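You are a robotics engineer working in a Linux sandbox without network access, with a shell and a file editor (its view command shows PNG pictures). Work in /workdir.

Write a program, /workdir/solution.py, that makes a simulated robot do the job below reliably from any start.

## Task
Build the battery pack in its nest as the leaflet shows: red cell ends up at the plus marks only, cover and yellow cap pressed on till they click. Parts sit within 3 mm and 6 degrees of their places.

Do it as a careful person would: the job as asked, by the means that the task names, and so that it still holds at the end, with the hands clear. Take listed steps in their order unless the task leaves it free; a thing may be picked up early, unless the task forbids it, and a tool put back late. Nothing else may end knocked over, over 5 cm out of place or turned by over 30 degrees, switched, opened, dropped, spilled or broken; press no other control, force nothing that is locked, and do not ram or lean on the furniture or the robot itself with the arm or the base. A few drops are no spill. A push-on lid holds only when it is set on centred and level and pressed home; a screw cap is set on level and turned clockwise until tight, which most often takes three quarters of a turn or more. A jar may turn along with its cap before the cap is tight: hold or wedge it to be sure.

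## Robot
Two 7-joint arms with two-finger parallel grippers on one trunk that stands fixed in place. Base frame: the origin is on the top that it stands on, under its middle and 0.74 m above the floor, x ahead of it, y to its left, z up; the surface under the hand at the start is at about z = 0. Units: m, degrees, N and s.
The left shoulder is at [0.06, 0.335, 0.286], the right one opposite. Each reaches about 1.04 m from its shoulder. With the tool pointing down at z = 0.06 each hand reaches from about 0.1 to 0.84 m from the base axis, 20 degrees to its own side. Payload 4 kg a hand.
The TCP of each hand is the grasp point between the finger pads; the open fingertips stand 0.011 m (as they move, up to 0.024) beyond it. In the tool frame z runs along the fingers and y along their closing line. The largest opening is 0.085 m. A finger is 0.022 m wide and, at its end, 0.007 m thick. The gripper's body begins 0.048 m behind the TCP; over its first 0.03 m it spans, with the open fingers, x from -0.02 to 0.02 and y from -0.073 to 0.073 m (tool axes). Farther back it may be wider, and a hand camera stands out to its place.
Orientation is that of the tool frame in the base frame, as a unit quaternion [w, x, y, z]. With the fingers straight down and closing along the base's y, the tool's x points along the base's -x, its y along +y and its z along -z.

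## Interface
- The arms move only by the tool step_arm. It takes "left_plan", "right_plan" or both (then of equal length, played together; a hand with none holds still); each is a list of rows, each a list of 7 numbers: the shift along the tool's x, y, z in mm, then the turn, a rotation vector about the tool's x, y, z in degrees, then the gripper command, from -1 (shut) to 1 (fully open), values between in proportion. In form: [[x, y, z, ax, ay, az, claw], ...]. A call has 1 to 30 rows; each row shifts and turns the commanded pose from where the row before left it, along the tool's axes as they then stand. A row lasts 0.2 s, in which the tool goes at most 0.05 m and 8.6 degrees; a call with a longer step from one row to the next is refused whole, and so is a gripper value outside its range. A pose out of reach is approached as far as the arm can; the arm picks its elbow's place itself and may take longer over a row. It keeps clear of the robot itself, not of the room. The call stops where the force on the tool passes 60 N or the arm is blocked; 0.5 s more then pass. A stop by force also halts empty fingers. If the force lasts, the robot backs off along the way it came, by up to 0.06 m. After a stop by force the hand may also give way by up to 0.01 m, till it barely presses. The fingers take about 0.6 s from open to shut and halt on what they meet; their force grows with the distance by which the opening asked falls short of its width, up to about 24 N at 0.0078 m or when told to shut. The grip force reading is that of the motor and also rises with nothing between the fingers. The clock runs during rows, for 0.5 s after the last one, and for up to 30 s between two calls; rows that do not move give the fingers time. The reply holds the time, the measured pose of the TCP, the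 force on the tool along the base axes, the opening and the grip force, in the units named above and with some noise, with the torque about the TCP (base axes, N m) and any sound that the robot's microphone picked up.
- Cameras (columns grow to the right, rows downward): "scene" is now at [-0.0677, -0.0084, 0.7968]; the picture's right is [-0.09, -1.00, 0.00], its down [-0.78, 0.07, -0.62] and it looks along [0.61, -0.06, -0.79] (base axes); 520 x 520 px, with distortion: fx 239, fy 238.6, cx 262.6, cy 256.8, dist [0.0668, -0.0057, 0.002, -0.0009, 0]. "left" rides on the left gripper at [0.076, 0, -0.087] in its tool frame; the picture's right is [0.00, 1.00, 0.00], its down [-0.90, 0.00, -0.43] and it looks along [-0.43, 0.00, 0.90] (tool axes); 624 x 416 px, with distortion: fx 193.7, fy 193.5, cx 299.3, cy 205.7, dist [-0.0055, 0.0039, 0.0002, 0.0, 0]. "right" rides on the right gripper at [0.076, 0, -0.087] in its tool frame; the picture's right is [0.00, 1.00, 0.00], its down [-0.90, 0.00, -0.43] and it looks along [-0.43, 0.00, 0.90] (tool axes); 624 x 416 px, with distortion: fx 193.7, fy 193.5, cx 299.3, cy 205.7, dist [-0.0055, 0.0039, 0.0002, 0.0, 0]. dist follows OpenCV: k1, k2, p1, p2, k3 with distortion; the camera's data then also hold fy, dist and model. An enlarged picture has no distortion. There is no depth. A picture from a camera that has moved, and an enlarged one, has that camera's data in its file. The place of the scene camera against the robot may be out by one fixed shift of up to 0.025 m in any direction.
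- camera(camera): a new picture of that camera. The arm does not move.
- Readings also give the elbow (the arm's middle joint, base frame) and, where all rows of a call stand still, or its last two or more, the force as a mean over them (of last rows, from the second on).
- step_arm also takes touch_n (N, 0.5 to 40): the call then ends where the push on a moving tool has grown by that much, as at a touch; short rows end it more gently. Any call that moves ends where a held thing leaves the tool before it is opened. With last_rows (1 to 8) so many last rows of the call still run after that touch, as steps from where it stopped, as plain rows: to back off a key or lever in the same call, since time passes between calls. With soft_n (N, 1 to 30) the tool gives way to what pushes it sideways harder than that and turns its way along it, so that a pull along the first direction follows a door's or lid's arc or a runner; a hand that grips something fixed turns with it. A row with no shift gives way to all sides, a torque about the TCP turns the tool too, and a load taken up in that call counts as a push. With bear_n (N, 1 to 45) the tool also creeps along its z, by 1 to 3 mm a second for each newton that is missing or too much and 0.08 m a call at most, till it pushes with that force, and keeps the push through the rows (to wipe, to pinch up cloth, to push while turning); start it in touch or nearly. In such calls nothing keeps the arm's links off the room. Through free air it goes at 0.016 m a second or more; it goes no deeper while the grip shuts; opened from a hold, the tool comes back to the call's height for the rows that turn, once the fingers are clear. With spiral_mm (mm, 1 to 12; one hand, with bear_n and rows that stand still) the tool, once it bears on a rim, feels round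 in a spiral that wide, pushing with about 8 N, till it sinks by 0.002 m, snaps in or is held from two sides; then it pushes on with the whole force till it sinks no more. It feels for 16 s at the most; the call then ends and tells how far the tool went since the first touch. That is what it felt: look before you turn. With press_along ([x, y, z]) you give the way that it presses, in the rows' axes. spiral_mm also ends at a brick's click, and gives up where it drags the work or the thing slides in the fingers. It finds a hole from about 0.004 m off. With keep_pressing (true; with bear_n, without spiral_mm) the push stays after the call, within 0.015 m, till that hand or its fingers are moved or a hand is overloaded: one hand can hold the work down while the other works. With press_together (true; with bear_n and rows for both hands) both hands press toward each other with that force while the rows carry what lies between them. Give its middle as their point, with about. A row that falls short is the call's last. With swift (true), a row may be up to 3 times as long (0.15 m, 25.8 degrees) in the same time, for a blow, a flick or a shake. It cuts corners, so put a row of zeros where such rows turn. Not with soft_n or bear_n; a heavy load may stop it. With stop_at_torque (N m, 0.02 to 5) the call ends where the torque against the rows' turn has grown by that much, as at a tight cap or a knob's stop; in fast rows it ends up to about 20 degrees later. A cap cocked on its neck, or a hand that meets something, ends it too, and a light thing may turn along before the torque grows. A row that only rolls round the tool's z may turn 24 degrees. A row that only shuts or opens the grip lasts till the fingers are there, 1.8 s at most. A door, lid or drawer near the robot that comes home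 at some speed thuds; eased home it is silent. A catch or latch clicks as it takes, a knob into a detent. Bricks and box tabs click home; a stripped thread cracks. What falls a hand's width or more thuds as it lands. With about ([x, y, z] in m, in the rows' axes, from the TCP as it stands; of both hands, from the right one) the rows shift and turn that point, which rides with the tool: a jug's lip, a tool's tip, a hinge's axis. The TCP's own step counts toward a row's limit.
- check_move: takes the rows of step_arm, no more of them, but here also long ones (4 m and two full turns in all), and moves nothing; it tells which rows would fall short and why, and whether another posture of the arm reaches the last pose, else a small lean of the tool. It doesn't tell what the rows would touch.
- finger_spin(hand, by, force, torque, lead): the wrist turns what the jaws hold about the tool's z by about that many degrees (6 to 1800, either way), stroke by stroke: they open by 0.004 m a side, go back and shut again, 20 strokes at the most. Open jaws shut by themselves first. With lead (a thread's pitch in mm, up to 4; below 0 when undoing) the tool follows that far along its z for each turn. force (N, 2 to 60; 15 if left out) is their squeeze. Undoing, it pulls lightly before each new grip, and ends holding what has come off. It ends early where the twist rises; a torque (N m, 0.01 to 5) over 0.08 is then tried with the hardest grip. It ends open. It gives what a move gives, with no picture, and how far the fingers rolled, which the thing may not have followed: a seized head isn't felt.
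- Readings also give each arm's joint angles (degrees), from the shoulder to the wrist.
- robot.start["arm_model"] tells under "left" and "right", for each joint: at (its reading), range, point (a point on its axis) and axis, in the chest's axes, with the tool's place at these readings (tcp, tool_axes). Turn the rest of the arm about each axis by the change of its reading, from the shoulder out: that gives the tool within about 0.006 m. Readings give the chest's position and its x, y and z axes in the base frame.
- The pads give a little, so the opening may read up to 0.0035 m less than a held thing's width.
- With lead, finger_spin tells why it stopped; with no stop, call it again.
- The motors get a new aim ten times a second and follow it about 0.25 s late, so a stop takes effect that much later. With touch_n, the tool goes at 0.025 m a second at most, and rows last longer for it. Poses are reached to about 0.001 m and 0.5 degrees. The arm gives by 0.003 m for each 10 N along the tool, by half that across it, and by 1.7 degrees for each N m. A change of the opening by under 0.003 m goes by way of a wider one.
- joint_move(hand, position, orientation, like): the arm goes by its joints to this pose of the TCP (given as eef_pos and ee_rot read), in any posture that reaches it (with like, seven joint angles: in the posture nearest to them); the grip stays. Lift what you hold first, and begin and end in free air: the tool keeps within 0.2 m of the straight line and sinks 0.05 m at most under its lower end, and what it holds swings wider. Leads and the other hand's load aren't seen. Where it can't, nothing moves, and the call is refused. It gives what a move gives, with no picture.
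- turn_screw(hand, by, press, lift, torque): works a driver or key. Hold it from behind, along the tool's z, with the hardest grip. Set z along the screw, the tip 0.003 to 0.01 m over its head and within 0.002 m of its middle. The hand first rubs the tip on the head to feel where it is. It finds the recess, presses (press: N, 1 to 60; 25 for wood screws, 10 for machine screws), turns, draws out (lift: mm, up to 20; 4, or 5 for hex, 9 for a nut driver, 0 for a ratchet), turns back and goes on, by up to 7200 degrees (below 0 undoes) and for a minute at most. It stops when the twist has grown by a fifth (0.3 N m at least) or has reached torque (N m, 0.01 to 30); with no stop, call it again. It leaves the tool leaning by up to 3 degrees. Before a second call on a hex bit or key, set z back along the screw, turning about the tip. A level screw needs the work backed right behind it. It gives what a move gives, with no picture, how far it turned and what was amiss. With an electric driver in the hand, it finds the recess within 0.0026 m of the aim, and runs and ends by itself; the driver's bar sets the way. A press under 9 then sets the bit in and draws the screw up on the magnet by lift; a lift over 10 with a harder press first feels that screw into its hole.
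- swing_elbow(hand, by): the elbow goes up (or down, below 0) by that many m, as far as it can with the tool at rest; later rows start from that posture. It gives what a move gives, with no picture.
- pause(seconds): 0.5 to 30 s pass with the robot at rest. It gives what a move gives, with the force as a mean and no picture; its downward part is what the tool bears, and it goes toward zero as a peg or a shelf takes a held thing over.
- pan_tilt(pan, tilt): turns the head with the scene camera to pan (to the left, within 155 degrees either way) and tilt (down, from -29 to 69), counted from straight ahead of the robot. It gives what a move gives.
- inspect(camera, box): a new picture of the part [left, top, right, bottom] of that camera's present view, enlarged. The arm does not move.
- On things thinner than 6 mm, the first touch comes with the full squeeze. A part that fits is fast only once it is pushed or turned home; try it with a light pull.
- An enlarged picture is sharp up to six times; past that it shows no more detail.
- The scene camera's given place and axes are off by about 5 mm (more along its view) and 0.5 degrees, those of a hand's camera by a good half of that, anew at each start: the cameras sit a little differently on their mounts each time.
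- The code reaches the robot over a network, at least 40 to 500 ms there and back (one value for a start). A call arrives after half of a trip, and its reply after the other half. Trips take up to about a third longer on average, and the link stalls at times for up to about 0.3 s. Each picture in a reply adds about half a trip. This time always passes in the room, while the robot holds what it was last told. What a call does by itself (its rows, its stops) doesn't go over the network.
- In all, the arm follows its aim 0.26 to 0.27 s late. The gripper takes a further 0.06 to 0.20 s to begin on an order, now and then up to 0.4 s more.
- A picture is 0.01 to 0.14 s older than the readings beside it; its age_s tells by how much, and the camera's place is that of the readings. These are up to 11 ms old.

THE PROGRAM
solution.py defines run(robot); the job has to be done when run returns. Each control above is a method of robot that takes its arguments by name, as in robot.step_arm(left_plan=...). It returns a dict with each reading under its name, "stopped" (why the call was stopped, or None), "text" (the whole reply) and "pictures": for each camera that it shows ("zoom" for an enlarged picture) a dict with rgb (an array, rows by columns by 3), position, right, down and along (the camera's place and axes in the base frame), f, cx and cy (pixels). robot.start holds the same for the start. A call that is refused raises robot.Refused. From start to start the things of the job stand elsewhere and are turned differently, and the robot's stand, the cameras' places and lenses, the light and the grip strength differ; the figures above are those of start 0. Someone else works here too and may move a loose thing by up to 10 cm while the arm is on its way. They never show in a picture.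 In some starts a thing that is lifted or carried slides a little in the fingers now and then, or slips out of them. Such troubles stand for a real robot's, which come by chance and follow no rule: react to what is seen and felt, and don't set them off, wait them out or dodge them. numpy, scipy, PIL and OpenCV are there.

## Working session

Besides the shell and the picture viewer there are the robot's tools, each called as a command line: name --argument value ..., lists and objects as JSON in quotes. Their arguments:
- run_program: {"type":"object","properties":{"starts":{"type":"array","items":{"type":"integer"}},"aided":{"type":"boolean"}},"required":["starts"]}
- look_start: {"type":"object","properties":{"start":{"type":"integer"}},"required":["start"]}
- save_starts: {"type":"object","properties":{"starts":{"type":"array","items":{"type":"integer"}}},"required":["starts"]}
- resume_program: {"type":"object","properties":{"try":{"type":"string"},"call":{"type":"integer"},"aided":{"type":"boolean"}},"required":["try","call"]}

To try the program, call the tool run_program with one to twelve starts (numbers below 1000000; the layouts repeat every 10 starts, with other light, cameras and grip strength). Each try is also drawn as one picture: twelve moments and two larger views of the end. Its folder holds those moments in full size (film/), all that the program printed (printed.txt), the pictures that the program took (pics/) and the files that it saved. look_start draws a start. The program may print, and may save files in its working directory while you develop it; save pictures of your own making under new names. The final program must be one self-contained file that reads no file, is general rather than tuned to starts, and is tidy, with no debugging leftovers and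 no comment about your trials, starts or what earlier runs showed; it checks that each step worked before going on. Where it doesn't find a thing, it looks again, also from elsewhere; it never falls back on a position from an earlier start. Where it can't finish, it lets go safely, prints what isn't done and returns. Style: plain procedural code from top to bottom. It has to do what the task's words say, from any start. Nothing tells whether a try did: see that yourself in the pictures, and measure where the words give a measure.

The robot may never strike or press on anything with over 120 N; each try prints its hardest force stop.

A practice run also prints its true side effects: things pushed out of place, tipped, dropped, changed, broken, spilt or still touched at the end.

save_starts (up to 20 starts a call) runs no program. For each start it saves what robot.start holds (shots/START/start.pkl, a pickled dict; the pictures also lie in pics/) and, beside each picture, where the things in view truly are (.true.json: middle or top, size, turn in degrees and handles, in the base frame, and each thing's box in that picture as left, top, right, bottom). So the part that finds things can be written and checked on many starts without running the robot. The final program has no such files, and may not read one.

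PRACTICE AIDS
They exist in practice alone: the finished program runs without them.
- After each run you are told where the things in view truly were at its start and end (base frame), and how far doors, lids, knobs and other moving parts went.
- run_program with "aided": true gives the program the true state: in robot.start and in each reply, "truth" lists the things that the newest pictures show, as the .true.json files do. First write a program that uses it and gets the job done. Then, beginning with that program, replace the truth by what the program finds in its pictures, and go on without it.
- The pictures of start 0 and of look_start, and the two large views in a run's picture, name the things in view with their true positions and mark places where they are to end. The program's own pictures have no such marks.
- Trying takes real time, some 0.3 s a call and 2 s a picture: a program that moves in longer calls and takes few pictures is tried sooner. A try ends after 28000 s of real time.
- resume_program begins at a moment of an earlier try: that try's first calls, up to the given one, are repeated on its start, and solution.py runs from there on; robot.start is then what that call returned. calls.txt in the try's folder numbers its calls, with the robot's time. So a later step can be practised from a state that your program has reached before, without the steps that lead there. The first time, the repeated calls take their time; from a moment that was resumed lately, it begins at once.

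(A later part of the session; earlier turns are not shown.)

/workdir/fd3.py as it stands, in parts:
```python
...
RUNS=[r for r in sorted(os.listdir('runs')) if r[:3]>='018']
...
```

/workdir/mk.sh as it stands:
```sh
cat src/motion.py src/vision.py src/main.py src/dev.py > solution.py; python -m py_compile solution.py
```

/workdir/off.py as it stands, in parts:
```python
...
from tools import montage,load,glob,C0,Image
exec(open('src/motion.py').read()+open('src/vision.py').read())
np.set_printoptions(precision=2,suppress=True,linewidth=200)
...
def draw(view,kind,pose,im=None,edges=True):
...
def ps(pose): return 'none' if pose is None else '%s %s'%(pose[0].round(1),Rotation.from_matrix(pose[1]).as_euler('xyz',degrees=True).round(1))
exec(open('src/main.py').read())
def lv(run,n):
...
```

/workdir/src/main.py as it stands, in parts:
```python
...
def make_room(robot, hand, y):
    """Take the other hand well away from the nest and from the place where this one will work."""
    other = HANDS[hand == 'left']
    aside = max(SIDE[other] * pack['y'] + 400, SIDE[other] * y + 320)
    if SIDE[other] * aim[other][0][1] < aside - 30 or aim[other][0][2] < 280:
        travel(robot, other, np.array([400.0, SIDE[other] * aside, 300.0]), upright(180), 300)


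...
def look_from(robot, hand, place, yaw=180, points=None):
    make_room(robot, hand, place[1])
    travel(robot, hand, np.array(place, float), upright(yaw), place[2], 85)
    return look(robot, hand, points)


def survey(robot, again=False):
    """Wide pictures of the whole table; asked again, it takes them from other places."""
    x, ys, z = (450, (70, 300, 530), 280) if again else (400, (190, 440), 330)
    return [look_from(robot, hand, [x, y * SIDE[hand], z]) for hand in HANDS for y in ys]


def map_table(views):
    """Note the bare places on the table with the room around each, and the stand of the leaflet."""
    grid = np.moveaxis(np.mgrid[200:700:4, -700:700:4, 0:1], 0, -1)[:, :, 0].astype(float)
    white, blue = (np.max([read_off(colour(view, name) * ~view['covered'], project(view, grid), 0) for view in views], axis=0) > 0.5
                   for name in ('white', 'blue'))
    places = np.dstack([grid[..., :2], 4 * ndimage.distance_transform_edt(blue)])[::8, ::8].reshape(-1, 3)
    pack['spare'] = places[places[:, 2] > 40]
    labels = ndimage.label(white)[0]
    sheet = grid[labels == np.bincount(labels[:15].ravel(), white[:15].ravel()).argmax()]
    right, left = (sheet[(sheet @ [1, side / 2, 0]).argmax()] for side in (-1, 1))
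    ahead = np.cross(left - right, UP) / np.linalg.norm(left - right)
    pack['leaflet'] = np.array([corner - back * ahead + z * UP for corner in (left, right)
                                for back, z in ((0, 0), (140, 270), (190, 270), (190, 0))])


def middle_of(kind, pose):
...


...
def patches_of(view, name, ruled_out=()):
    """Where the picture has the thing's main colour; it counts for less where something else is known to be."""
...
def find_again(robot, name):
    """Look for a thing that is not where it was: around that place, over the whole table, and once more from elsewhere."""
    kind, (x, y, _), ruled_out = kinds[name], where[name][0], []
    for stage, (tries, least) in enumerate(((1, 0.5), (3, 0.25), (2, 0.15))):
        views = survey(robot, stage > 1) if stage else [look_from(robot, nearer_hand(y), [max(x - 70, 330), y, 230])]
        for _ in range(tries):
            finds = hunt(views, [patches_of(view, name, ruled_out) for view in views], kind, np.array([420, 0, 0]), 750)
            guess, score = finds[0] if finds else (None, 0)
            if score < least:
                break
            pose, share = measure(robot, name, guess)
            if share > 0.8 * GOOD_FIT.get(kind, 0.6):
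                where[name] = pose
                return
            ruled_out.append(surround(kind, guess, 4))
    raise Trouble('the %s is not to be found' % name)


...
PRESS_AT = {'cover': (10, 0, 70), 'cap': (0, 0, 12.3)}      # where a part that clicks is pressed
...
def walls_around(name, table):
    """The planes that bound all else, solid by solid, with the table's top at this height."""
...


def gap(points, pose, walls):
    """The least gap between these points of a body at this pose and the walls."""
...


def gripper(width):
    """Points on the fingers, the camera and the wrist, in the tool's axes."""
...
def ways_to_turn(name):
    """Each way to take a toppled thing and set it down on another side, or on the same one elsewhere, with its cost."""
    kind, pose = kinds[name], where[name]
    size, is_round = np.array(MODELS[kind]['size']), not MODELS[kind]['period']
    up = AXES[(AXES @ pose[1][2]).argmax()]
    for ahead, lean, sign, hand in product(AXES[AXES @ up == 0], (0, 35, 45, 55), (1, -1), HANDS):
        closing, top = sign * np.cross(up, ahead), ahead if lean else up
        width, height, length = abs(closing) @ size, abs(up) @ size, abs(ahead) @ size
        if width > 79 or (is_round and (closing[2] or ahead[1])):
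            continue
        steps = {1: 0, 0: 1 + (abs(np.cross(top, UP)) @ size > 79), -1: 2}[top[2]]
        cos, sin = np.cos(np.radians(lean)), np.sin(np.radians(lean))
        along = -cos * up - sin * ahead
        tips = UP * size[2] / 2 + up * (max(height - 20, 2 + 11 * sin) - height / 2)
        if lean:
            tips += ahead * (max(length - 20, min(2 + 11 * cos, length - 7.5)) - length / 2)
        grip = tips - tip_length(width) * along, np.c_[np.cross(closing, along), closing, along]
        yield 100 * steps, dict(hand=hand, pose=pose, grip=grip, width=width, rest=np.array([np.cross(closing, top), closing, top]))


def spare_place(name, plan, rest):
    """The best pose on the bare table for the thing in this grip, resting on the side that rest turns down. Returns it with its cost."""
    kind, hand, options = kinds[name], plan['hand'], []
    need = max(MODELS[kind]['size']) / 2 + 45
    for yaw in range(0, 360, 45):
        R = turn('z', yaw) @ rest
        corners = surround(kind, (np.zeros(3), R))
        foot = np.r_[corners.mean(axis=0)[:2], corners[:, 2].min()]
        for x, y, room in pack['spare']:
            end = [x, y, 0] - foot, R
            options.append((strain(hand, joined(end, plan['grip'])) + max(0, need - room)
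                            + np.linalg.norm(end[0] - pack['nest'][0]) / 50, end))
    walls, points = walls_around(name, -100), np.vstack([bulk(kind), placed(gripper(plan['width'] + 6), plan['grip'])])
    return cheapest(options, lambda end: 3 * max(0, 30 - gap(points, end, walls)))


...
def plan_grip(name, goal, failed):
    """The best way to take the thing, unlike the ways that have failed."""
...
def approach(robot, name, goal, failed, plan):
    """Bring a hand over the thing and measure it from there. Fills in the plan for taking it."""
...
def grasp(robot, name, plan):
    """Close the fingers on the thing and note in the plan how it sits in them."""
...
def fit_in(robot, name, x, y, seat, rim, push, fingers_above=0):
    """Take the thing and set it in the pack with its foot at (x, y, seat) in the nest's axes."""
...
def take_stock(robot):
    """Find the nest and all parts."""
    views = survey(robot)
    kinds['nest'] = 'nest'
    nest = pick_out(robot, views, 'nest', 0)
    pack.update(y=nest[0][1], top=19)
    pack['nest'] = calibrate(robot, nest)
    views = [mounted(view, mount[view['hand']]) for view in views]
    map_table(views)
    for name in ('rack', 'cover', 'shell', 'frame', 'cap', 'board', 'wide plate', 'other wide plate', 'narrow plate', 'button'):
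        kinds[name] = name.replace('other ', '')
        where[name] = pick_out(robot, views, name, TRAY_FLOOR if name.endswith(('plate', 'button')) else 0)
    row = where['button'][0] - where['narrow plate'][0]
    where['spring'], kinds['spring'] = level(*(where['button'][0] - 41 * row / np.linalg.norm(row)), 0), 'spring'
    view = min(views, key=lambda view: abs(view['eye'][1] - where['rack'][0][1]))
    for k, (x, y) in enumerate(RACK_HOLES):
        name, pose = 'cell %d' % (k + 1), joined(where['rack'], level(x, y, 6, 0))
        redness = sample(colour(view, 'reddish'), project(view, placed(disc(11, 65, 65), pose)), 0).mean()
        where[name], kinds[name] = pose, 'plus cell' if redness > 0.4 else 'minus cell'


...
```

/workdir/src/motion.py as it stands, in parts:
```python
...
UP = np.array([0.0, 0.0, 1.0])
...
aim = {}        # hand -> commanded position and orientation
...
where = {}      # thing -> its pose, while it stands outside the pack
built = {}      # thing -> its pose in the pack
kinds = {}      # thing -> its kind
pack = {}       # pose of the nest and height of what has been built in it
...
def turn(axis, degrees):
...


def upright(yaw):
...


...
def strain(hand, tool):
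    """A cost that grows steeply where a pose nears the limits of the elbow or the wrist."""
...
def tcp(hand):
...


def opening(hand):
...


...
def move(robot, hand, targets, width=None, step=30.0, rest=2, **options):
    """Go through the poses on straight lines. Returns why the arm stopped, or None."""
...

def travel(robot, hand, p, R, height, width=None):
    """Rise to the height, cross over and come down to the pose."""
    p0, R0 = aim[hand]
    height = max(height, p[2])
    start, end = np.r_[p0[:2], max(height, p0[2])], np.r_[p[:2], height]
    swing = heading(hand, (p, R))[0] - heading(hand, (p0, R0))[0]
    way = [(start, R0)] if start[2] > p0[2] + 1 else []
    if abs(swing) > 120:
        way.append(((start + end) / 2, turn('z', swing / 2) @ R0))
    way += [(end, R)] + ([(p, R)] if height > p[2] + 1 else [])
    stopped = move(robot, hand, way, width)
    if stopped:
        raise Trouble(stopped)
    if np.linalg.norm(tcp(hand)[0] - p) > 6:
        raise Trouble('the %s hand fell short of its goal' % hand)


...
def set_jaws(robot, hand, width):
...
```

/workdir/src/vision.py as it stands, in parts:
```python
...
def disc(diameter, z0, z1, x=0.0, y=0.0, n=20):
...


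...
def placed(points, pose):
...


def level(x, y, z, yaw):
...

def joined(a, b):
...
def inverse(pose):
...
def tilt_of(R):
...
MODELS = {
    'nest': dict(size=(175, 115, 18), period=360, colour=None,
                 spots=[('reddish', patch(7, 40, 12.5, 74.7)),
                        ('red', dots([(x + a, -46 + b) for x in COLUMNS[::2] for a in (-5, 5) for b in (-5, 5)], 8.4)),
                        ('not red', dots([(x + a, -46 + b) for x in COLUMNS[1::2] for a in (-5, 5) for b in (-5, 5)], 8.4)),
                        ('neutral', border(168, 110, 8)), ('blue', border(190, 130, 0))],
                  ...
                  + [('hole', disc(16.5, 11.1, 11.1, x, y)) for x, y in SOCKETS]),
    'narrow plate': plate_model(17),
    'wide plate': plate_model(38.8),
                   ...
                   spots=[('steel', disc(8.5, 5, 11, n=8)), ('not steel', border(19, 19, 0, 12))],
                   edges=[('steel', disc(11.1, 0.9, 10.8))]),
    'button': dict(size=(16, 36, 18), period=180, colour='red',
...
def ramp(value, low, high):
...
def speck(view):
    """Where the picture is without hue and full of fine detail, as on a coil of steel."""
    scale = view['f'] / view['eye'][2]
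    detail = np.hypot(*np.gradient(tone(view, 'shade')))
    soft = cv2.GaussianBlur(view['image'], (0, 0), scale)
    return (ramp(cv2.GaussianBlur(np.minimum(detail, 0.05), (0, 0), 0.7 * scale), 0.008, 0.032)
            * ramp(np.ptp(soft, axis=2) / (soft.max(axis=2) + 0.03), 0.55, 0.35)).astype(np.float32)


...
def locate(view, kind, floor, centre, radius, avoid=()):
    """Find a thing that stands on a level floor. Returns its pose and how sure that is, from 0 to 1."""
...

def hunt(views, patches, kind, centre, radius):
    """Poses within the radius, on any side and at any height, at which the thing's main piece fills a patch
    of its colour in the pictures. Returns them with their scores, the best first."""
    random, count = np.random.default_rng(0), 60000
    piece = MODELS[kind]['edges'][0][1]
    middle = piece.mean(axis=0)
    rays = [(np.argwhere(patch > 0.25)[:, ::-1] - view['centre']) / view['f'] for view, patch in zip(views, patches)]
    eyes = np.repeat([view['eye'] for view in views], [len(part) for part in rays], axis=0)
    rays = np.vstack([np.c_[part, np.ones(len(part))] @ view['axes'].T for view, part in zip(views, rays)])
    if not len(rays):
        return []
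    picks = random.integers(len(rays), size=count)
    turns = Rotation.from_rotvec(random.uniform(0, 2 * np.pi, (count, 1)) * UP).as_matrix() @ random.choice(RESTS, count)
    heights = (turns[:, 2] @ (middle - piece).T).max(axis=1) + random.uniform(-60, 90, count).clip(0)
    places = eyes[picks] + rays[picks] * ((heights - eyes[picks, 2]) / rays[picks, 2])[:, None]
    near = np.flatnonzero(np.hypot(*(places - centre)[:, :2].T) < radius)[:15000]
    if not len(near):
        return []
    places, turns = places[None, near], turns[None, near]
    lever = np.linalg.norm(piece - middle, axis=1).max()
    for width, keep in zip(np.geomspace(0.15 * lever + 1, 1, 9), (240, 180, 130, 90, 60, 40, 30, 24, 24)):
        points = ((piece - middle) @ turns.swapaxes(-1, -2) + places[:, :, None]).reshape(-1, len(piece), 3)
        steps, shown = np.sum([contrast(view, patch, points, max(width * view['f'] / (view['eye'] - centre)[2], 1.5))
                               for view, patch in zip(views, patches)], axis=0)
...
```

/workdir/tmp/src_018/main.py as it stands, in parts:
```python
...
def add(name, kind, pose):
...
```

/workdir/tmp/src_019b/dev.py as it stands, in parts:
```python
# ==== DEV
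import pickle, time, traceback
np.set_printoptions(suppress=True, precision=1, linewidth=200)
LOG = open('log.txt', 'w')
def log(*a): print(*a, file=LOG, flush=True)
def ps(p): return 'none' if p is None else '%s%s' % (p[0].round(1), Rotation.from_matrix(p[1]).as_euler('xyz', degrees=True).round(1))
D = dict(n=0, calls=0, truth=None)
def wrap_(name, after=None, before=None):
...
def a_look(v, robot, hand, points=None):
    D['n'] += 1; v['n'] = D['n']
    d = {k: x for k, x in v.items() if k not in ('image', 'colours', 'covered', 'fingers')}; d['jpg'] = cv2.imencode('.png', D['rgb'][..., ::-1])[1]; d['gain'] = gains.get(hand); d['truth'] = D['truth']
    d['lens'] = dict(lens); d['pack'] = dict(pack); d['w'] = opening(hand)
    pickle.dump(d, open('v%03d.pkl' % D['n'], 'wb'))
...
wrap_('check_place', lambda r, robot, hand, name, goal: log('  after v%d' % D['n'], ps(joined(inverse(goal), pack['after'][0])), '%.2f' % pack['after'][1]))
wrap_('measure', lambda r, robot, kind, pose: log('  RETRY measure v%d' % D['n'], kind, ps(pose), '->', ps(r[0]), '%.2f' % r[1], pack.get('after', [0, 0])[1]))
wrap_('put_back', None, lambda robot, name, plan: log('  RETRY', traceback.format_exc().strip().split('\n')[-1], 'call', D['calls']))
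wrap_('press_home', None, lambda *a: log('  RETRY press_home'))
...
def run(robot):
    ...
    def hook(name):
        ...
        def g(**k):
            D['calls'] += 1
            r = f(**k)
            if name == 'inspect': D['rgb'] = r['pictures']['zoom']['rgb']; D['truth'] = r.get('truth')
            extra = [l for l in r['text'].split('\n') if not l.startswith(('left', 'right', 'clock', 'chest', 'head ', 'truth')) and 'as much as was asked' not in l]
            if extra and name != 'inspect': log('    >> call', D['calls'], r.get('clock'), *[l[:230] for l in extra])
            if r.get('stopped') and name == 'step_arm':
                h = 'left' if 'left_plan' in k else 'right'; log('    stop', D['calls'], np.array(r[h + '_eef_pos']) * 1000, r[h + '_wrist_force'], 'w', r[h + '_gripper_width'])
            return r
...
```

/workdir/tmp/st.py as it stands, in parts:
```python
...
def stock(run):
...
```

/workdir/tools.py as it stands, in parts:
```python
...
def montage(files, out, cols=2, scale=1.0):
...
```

View /workdir/tmp/m.png

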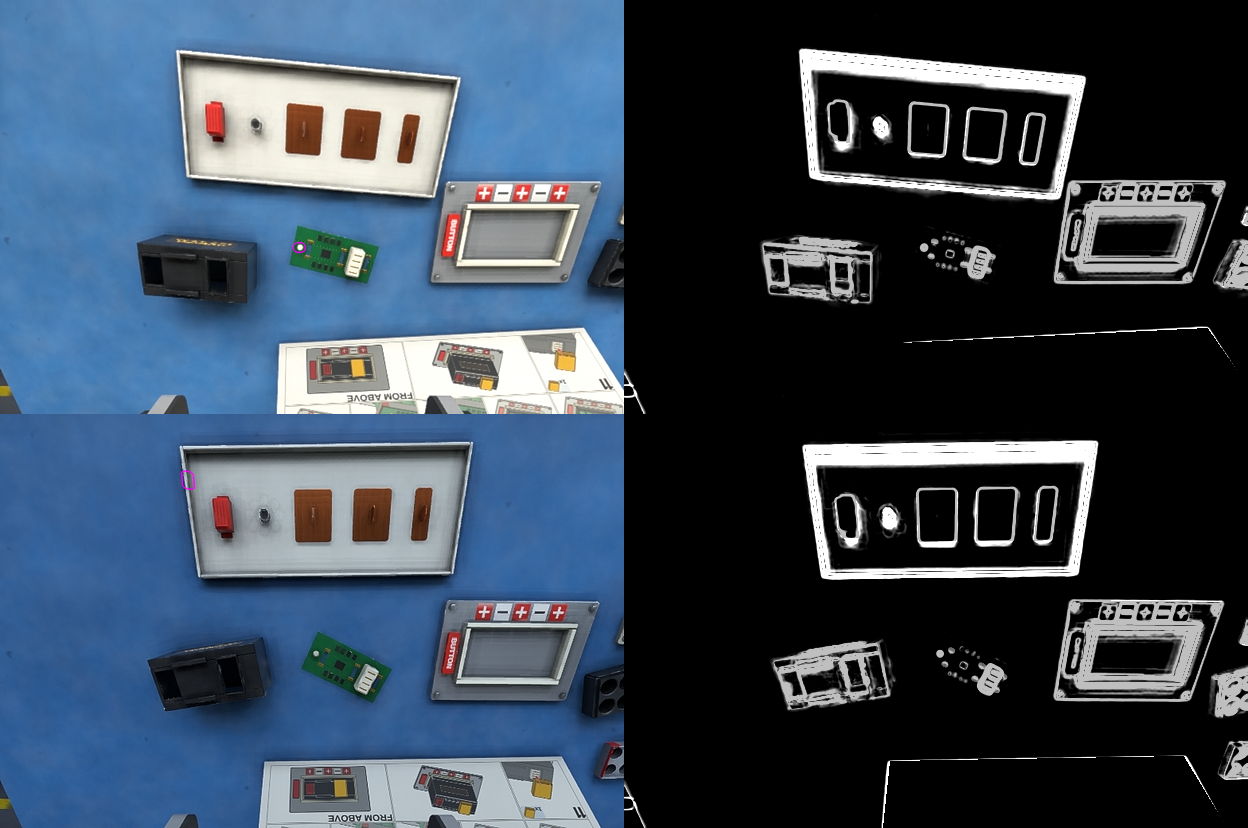

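```bash
cd /workdir && python - <<'E'
s=open('src/vision.py').read()
def rep(a,b):
    global s
    assert s.count(a)==1,(a,s.count(a))
    s=s.replace(a,b)
rep("""    return (ramp(cv2.GaussianBlur(np.minimum(detail, 0.05), (0, 0), 0.7 * scale), 0.008, 0.032)
            * ramp(np.ptp(soft, axis=2) / (soft.max(axis=2) + 0.03), 0.55, 0.35)).astype(np.float32)""",
"""    busy = ramp(cv2.GaussianBlur(np.minimum(detail, 0.05), (0, 0), 0.7 * scale), 0.008, 0.032)
    dull = ramp(np.ptp(soft, axis=2) / (soft.max(axis=2) + 0.03), 0.55, 0.35)
    return cv2.erode((busy * dull).astype(np.float32), cv2.getStructuringElement(cv2.MORPH_ELLIPSE, (5, 5)))""")
rep("disc(11.1, 0.9, 10.8)","disc(10.6, 0.9, 10.8)")
rep("def hunt(views, patches, kind, centre, radius):\n    \"\"\"Poses within the radius,","def hunt(views, patches, kind, centre, reach):\n    \"\"\"Poses within reach (x, y) of the centre,")
rep("np.hypot(*(places - centre)[:, :2].T) < radius","(abs(places - centre)[:, :2] < reach).all(axis=1)")
open('src/vision.py','w').write(s)
s=open('src/main.py').read()
rep("""            finds = hunt(views, [patches_of(view, name, ruled_out) for view in views], kind, np.array([420, 0, 0]), 750)
""","""            finds = hunt(views, [patches_of(view, name, ruled_out) for view in views], kind, *pack['table'])
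""")
rep("""    labels = ndimage.label(white)[0]
""","""    low, high = grid[blue].min(axis=0), grid[blue].max(axis=0)
    pack['table'] = (low + high) / 2, (high - low)[:2] / 2 - 10
    labels = ndimage.label(white)[0]
""")
open('src/main.py','w').write(s)
E
cat > tmp/q.py <<'E'
exec(open('tmp/st.py').read())
ims=[]
for run in RUNS:
    views=stock(run); t=time.time(); out=[]
    f=max((locate(v,'spring',4,where['button'][0],110) for v in views),key=lambda f:f[1])
    out.append('loc %.0f/%.2f'%(np.linalg.norm(f[0][0]-where['spring'][0]) if f[0] else -1,f[1]))
    for name in ('spring','cap','narrow plate'):
        kind=kinds[name]
        g,s=hunt(views,[patches_of(v,name) for v in views],kind,*pack['table'])[0]; c=lambda p:placed(MODELS[kind]['edges'][0][1].mean(0),p)
        out.append('%s %.0f/%.0f/%.2f'%(name[:4],np.linalg.norm(c(g)-c(where[name])),min(tilt_of(g[1]),180-tilt_of(g[1])),s))
        if name=='narrow plate' and run=='018_start22': ims+=[draw(views[0],kind,g,edges=False),(patches_of(views[0],name)*255).astype(np.uint8),(patches_of(views[0],'spring')*255).astype(np.uint8),(patches_of(views[1],'spring')*255).astype(np.uint8)]
    print(run,*out,pack['table'] if run==RUNS[0] else '')
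montage(ims,'tmp/m.png',2,1)
E
python tmp/q.py
```

```text
018_start20 loc 52/0.00 spri 2/33/0.54 cap 2/3/0.73 narr 2/10/0.72 (array([422., -24.,   0.]), array([212., 666.]))
018_start21 loc 3/0.45 spri 3/30/0.63 cap 1/4/0.88 narr 0/5/0.85 
018_start22 loc 3/0.36 spri 4/28/0.51 cap 2/3/0.78 narr 122/18/0.63 
018_start23 loc 84/0.54 spri 4/43/0.46 cap 1/0/0.67 narr 1/10/0.77 
018_start24 loc 49/0.00 spri 88/29/0.48 cap 1/1/0.73 narr 1/12/0.72 
018_start25 loc 83/0.69 spri 86/52/0.43 cap 1/1/0.88 narr 0/18/0.83 
018_start26 loc 82/0.76 spri 204/85/0.50 cap 6/20/0.68 narr 1/20/0.78 
018_start27 loc 82/0.72 spri 6/13/0.53 cap 2/20/0.81 narr 2/18/0.78 
018_start28 loc 85/0.80 spri 86/84/0.50 cap 1020/76/0.51 narr 1/12/0.78 
018_start29 loc 85/0.75 spri 4/61/0.46 cap 16/26/0.85 narr 1/17/0.69 
019_start13 loc 2/0.70 spri 3/18/0.56 cap 2/9/0.65 narr 1/9/0.74 
019_start22 loc 4/0.49 spri 4/32/0.52 cap 0/1/0.78 narr 3/16/0.63 
019_start24 loc 56/0.00 spri 3/20/0.49 cap 3/1/0.67 narr 1/9/0.74 
019_start25 loc 86/0.74 spri 4/34/0.49 cap 2/8/0.88 narr 1/15/0.84 
019_start28 loc 3/0.36 spri 4/45/0.57 cap 1079/50/0.68 narr 2/11/0.78 
019_start29 loc 85/0.37 spri 3/46/0.50 cap 9/21/0.89 narr 2/14/0.69 
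019_start30 loc 4/0.62 spri 3/32/0.53 cap 1/6/0.72 narr 105/88/0.72 
019_start32 loc 5/0.66 spri 2/22/0.55 cap 1/1/0.73 narr 1/4/0.71 
019_start34 loc 80/0.62 spri 3/38/0.47 cap 1/2/0.46 narr 1/5/0.73 
019_start35 loc 83/0.39 spri 728/87/0.46 cap 3/11/0.49 narr 2/20/0.74 
019_start36 loc 81/0.72 spri 204/47/0.48 cap 3/16/0.54 narr 1/12/0.83 
019_start38 loc 85/0.34 spri 3/12/0.55 cap 1/1/0.64 narr 2/12/0.76 
```

View /workdir/tmp/m.png

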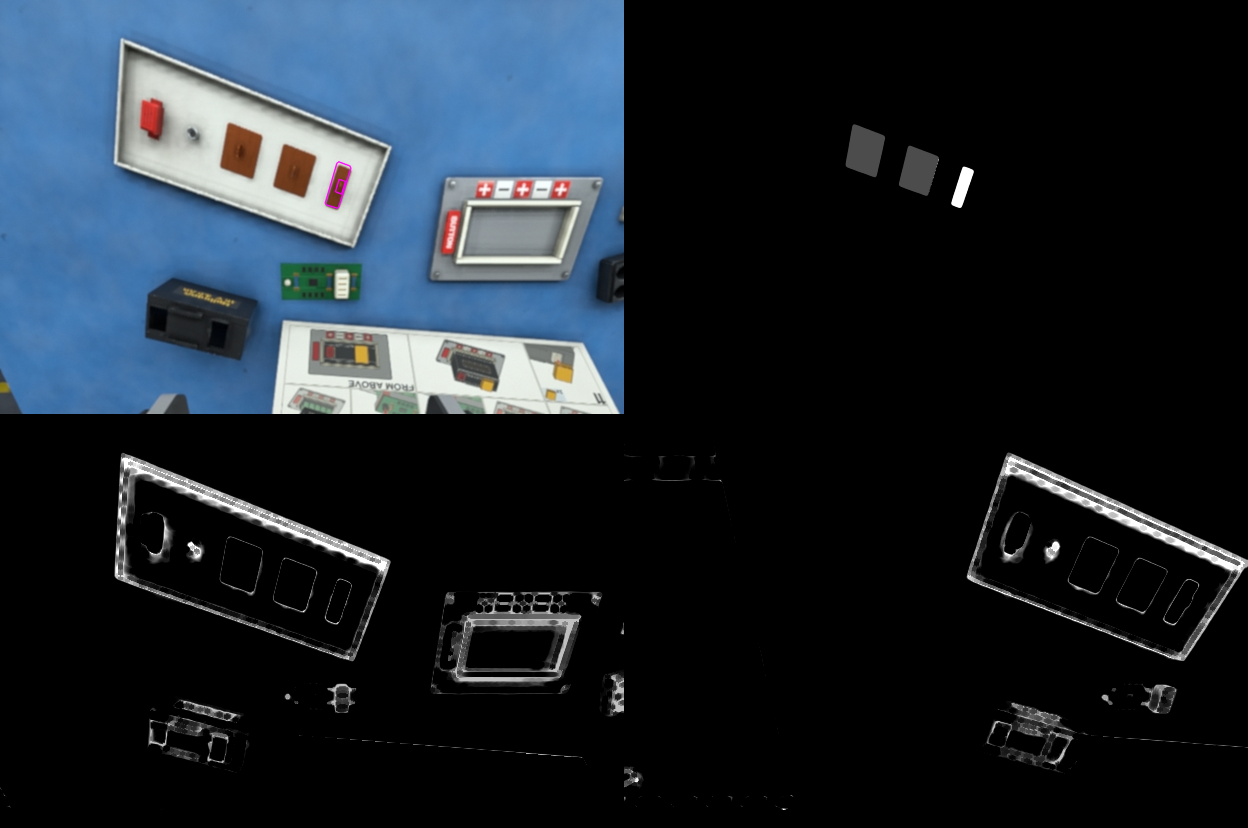

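```bash
cd /workdir && python - <<'E'
s=open('src/main.py').read()
def rep(a,b):
    global s
    assert s.count(a)==1,(a,s.count(a))
    s=s.replace(a,b)
rep("(high - low)[:2] / 2 - 10","(high - low)[:2] / 2 - [0, 60]")
rep("else (400, (190, 440), 330)","else (420, (190, 440), 330)")
rep("""    row = where['button'][0] - where['narrow plate'][0]
    where['spring'], kinds['spring'] = level(*(where['button'][0] - 41 * row / np.linalg.norm(row)), 0), 'spring'
""","""    row = [where[name][0] for name in ('wide plate', 'other wide plate')]
    gap_in_row = (where['button'][0] + min(row, key=lambda place: np.linalg.norm(place - where['button'][0]))) / 2
    where['spring'], kinds['spring'] = level(*gap_in_row, 0), 'spring'
""")
rep("""    make_room(robot, hand, place[1])
    travel(robot, hand, np.array(place, float), upright(yaw), place[2], 85)
""","""    make_room(robot, hand, place[1])
    travel(robot, hand, np.array(place, float), upright(yaw), place[2], 85, slack=60)
""")
open('src/main.py','w').write(s)
s=open('src/motion.py').read()
rep("def travel(robot, hand, p, R, height, width=None):","def travel(robot, hand, p, R, height, width=None, slack=6):")
rep("np.linalg.norm(tcp(hand)[0] - p) > 6","np.linalg.norm(tcp(hand)[0] - p) > slack")
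open('src/motion.py','w').write(s)
s=open('src/dev.py').read()
rep("d['w'] = opening(hand)","d['w'] = opening(hand); d['state'] = dict(where), dict(built), dict(kinds)")
rep("""wrap_('measure', lambda r, robot, kind, pose: log('  RETRY measure v%d' % D['n'], kind, ps(pose), '->', ps(r[0]), '%.2f' % r[1], pack.get('after', [0, 0])[1]))
wrap_('put_back',""","""def near_truth(kind, pose):
    T = D['truth']; T = (T['things'] if isinstance(T, dict) else T) or []
    if not T: return ''
    c = middle_of(kind, pose); q = min(T, key=lambda q: np.linalg.norm(np.array(q['centre']) * 1000 - c))
    return 'truth %s %s tilt %s yaw %s' % (q['name'], np.array(q['centre']) * 1000 - c, q.get('tilt'), q.get('yaw'))
def a_measure(r, robot, name, pose):
    log('  RETRY measure v%d' % D['n'], name, ps(pose), '->', ps(r[0]), 'tilt %.0f share %.2f' % (tilt_of(r[0][1]), r[1]), near_truth(kinds[name], r[0]))
    pickle.dump((name, pose, r), open('m%03d.pkl' % D['n'], 'wb'))
wrap_('measure', a_measure)
wrap_('hunt', lambda r, views, p, kind, c, reach: np.ndim(reach) and log('  hunt v%d' % views[-1]['n'], kind, *((ps(r[0][0]), '%.2f' % r[0][1]) if r else ())))
wrap_('set_down', lambda r, robot, name, plan, end, push: log('  RETRY set_down', ps(end), 'got', (joined(tcp(plan['hand']), plan['held'])[0] - end[0])))
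wrap_('recover',""")
rep("""            D['calls'] += 1
""","""            D['calls'] += 1
            if name == 'step_arm' and D.get('tamper'): D['tamper'](k)
""")
open('src/dev.py','w').write(s)
E
cat > src/inject.py <<'E'

# ==== INJECT
build0, carry0 = build, carry
DROPPED = set()
def carry(robot, name, plan, end, more=0):
    rng = D['rng']
    if name not in DROPPED and not more and rng.random() < D['p'] * (0.6 if 'cell' in name else 1):
        DROPPED.add(name); f = rng.uniform(0.15, 1.0); calls = [0]
        def tamper(k):
            calls[0] += 1
            if calls[0] == 2:
                rows = k[plan['hand'] + '_plan']; i = int(f * (len(rows) - 3))
                k[plan['hand'] + '_plan'] = [r[:6] + [min(1.0, (plan['holds'] + 6) / 42.6 - 1)] if j >= i else r for j, r in enumerate(rows)]
                D['tamper'] = None; log('  INJECT drop', name, 'f %.2f' % f, 'row', i, len(rows))
        D['tamper'] = tamper
    return carry0(robot, name, plan, end, more)
def topple(robot, name):
    rng = D['rng']; plan = {}; kind = kinds[name]
    here = where[name]
    approach(robot, name, here, [], plan); grasp(robot, name, plan); hand = plan['hand']
    end, _ = spare_place(name, plan, np.eye(3)); carry0(robot, name, plan, end)
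    p, R = aim[hand]; size = MODELS[kind]['size']
    opts = [(p + UP * (max(size) / 2 + 25), R @ turn(a, s)) for a in 'xy' for s in (65, -65)]
    W = walls_around(name, 0)
    opts = [o for o in opts if strain(hand, o) < 5 and gap(gripper(plan['holds']), o, W) > 10] or [(p, R)]
    o = opts[rng.integers(len(opts))]
    move(robot, hand, [(o[0], R), o]); set_jaws(robot, hand, min(85, plan['holds'] + 30)); move(robot, hand, [(o[0] + 70 * UP, o[1]), (o[0] + 70 * UP, R)])
    where[name] = end; log('  INJECT topple', name, ps(joined(inverse((p, R)), o)))
    return here
def build(robot):
    D['rng'] = rng = np.random.default_rng(int(robot.start['pictures']['scene']['rgb'].sum()) + SALT)
    D['p'] = 0
    if rng.random() < P_BUILD:
        D['p'] = P_DROP; log('MODE build'); return build0(robot)
    log('MODE topple'); take_stock(robot); PRESS_AT.clear()
    for name in rng.permutation(NAMES)[:N_TOPPLE]:
        name = str(name); log('TOPPLE', name)
        try:
            here = topple(robot, name)
            if 'cell' in name: here = level(*max((q for q in pack['spare'] if 450 < q[0] < 580 and abs(q[1]) < 420), key=lambda q: min(q[2], *[np.linalg.norm(q[:2] - w[0][:2]) - 40 for w in where.values()]))[:2], 0, 0)
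            g = joined(inverse(pack['nest']), here); top = pack['top']
            goal0 = level
            fit_in(robot, name, g[0][0], g[0][1], here[0][2], here[0][2] + 6, 4)
            where[name] = built.pop(name); pack['top'] = top; log('TOPPLE OK', name)
        except Trouble as t: log('TOPPLE FAILED', name, t)
E
cat > mki.sh <<'E'
(cat src/motion.py src/vision.py src/main.py src/dev.py; echo "$1"; cat src/inject.py) > solution.py; python -m py_compile solution.py
E
cat > tmp/q.py <<'E'
exec(open('tmp/st.py').read())
views=stock('019_start25')
for name,P in (('cell 1',(np.array([540.,-20,9]),turn('z',20)@turn('y',90))),('cover',(np.array([560.,30,28]),turn('z',50)@turn('x',90))),('frame',(np.array([560.,-100,16]),turn('x',180))),('spring',(np.array([560.,-100,5.2]),turn('y',90))),('cap',(np.array([560.,-100,12.3]),turn('y',180)))):
    old=where[name]; where[name]=P
    for k in range(4):
        t=time.time(); pl=plan_grip(name,joined(pack['nest'],level(0,0,11,0)),[])
        print(name,pl['hand'],'tool',ps(pl['tool']),'w',pl['width'],'end',ps(pl['end']),'strain %.1f %.1f'%(strain(pl['hand'],pl['tool']),strain(pl['hand'],joined(pl['end'],pl['grip']))),'%.1fs'%(time.time()-t))
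        if pl['rest'] is None: break
        where[name]=pl['end']
    where[name]=old
E
python tmp/q.py
```

```text
cell 1 right tool [570.5  -8.9  26.4] [180.  -0.  20.] w 18.0 end [529.  45.   9.] [-45.  90.   0.] strain 0.1 0.1 0.3s
cell 1 left tool [573.  89.  27.] [180.  45.  45.] w 18.0 end [552.  36.   0.] [  0.   0. -45.] strain 0.5 0.2 0.7s
cell 1 right tool [552.   36.   74.4] [180.   0.  45.] w 18 end [425.1  49.9  11. ] [ 0.  0. 90.] strain 0.1 0.5 0.0s
cover right tool [561.4 -29.1  47.2] [180. -35.  50.] w 78.0 end [ 227.6 -384.4   56.5] [135.  90.   0.] strain 0.3 0.1 0.7s
cover right tool [ 175.  -437.   104.4] [ 180.   55. -135.] w 56.0 end [360. 516.   0.] [ 0.  0. 90.] strain 0.3 0.3 0.5s
cover left tool [360.  516.   61.9] [180.   0. -90.] w 56 end [425.1  49.9  11. ] [ 0.  0. 90.] strain 1.2 0.5 0.0s
frame right tool [ 560.  -100.    23.1] [180.   0.   0.] w 50.0 end [ 360. -476.   16.] [180.   0. -45.] strain 0.3 0.2 1.9s
frame right tool [ 394.6 -510.6   24.7] [180.  45. -45.] w 50.0 end [360. 508.  54.] [-90. -90.   0.] strain 0.1 0.3 0.4s
frame left tool [360.  533.6 100.1] [180.  55.  90.] w 50.0 end [360. 516.   0.] [  0.   0. 135.] strain 0.3 1.1 0.7s
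frame left tool [360.  516.   25.1] [180.   0. -45.] w 50 end [425.1  49.9  11. ] [ 0.  0. 90.] strain 0.8 0.5 0.0s
spring right tool [ 566.  -100.    26.5] [180.   0.   0.] w 10.4 end [547.8  63.8   5.2] [-45.  90.   0.] strain 0.2 0.1 0.3s
spring left tool [560.9  76.9  28.4] [-180.  -35. -135.] w 10.4 end [552.  68.   0.] [   0.    0. -135.] strain 1.2 0.5 0.4s
spring left tool [549.2  70.8  28. ] [180.   0. -45.] w 10.4 end [425.1  49.9  11. ] [ 0.  0. 90.] strain 0.2 0.5 0.0s
cap right tool [ 569.1 -100.    26.3] [180.  35.   0.] w 45.0 end [193.8 324.   14.5] [ 0. 90.  0.] strain 52.2 1.0 4.0s
cap left tool [200.  343.8  27.1] [180.  45.  90.] w 12.3 end [556.3  40.3  22.5] [ 90.   0. -45.] strain 0.3 0.2 1.2s
cap right tool [541.1  25.1  41.8] [180. -45.  45.] w 29.0 end [552.  68.   0.] [   0.    0. -135.] strain 0.1 0.6 0.2s
cap left tool [552.  68.  25.] [180.   0.  45.] w 44.6 end [425.1  49.9  11. ] [ 0.  0. 90.] strain 0.7 0.5 0.0s<sys>:0: UserWarning: Gimbal lock detected. Setting third angle to zero since it is not possible to uniquely determine all angles.
```

```bash
cd /workdir && python - <<'E'
s=open('src/main.py').read()
def rep(a,b):
    global s
    assert s.count(a)==1,(a,s.count(a))
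    s=s.replace(a,b)
rep("places[places[:, 2] > 40]","places[(places[:, 2] > 40) & (places[:, 0] > 380)]")
rep("yield 100 * steps","yield 40 * steps")
rep("""                            + np.linalg.norm(end[0] - pack['nest'][0]) / 50, end))""","""                            + np.linalg.norm(end[0] - [where[name][0], pack['nest'][0]], axis=1).sum() / 50, end))""")
open('src/main.py','w').write(s)
s=open('src/dev.py').read()
rep("import pickle, time, traceback\n","import pickle, time, traceback, warnings\nwarnings.simplefilter('ignore')\n")
open('src/dev.py','w').write(s)
E
sh mki.sh "SALT=0; P_BUILD=0.4; P_DROP=0.3; N_TOPPLE=4; NAMES=['cell 1','cell 7','shell','frame','board','cover','cap','button','spring','narrow plate','wide plate']" && python tmp/q.py 2>/dev/null | cut -c1-150 | head -8
```

```text
cell 1 right tool [570.5  -8.9  26.4] [180.  -0.  20.] w 18.0 end [529. -19.   9.] [-45.  90.   0.] strain 0.1 0.1 0.2s
cell 1 left tool [573.  25.  27.] [180.  45.  45.] w 18.0 end [552.   4.   0.] [  0.   0. -45.] strain 0.6 0.2 0.5s
cell 1 right tool [552.    4.   74.4] [180.   0.  45.] w 18 end [425.1  49.9  11. ] [ 0.  0. 90.] strain 0.1 0.5 0.0s
cover right tool [561.4 -29.1  47.2] [180. -35.  50.] w 78.0 end [ 492.4 -448.4   56.5] [45. 90.  0.] strain 0.3 0.4 0.9s
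cover right tool [ 541.5 -497.5  109.3] [180.  35. -45.] w 56.0 end [ 520. -476.    0.] [ 0.  0. 45.] strain 0.2 1.0 0.1s
cover right tool [ 520.  -476.    61.9] [180.   0.  45.] w 56 end [425.1  49.9  11. ] [ 0.  0. 90.] strain 0.6 0.4 0.0s
frame right tool [ 560.  -100.    23.1] [180.   0.   0.] w 50.0 end [ 520. -476.   16.] [180.   0.  -0.] strain 0.3 0.2 1.3s
frame right tool [ 566.1 -476.    25.6] [180.  35.  -0.] w 50.0 end [ 514.3 -470.3   54. ] [135. -90.   0.] strain 0.1 0.6 0.2s
```

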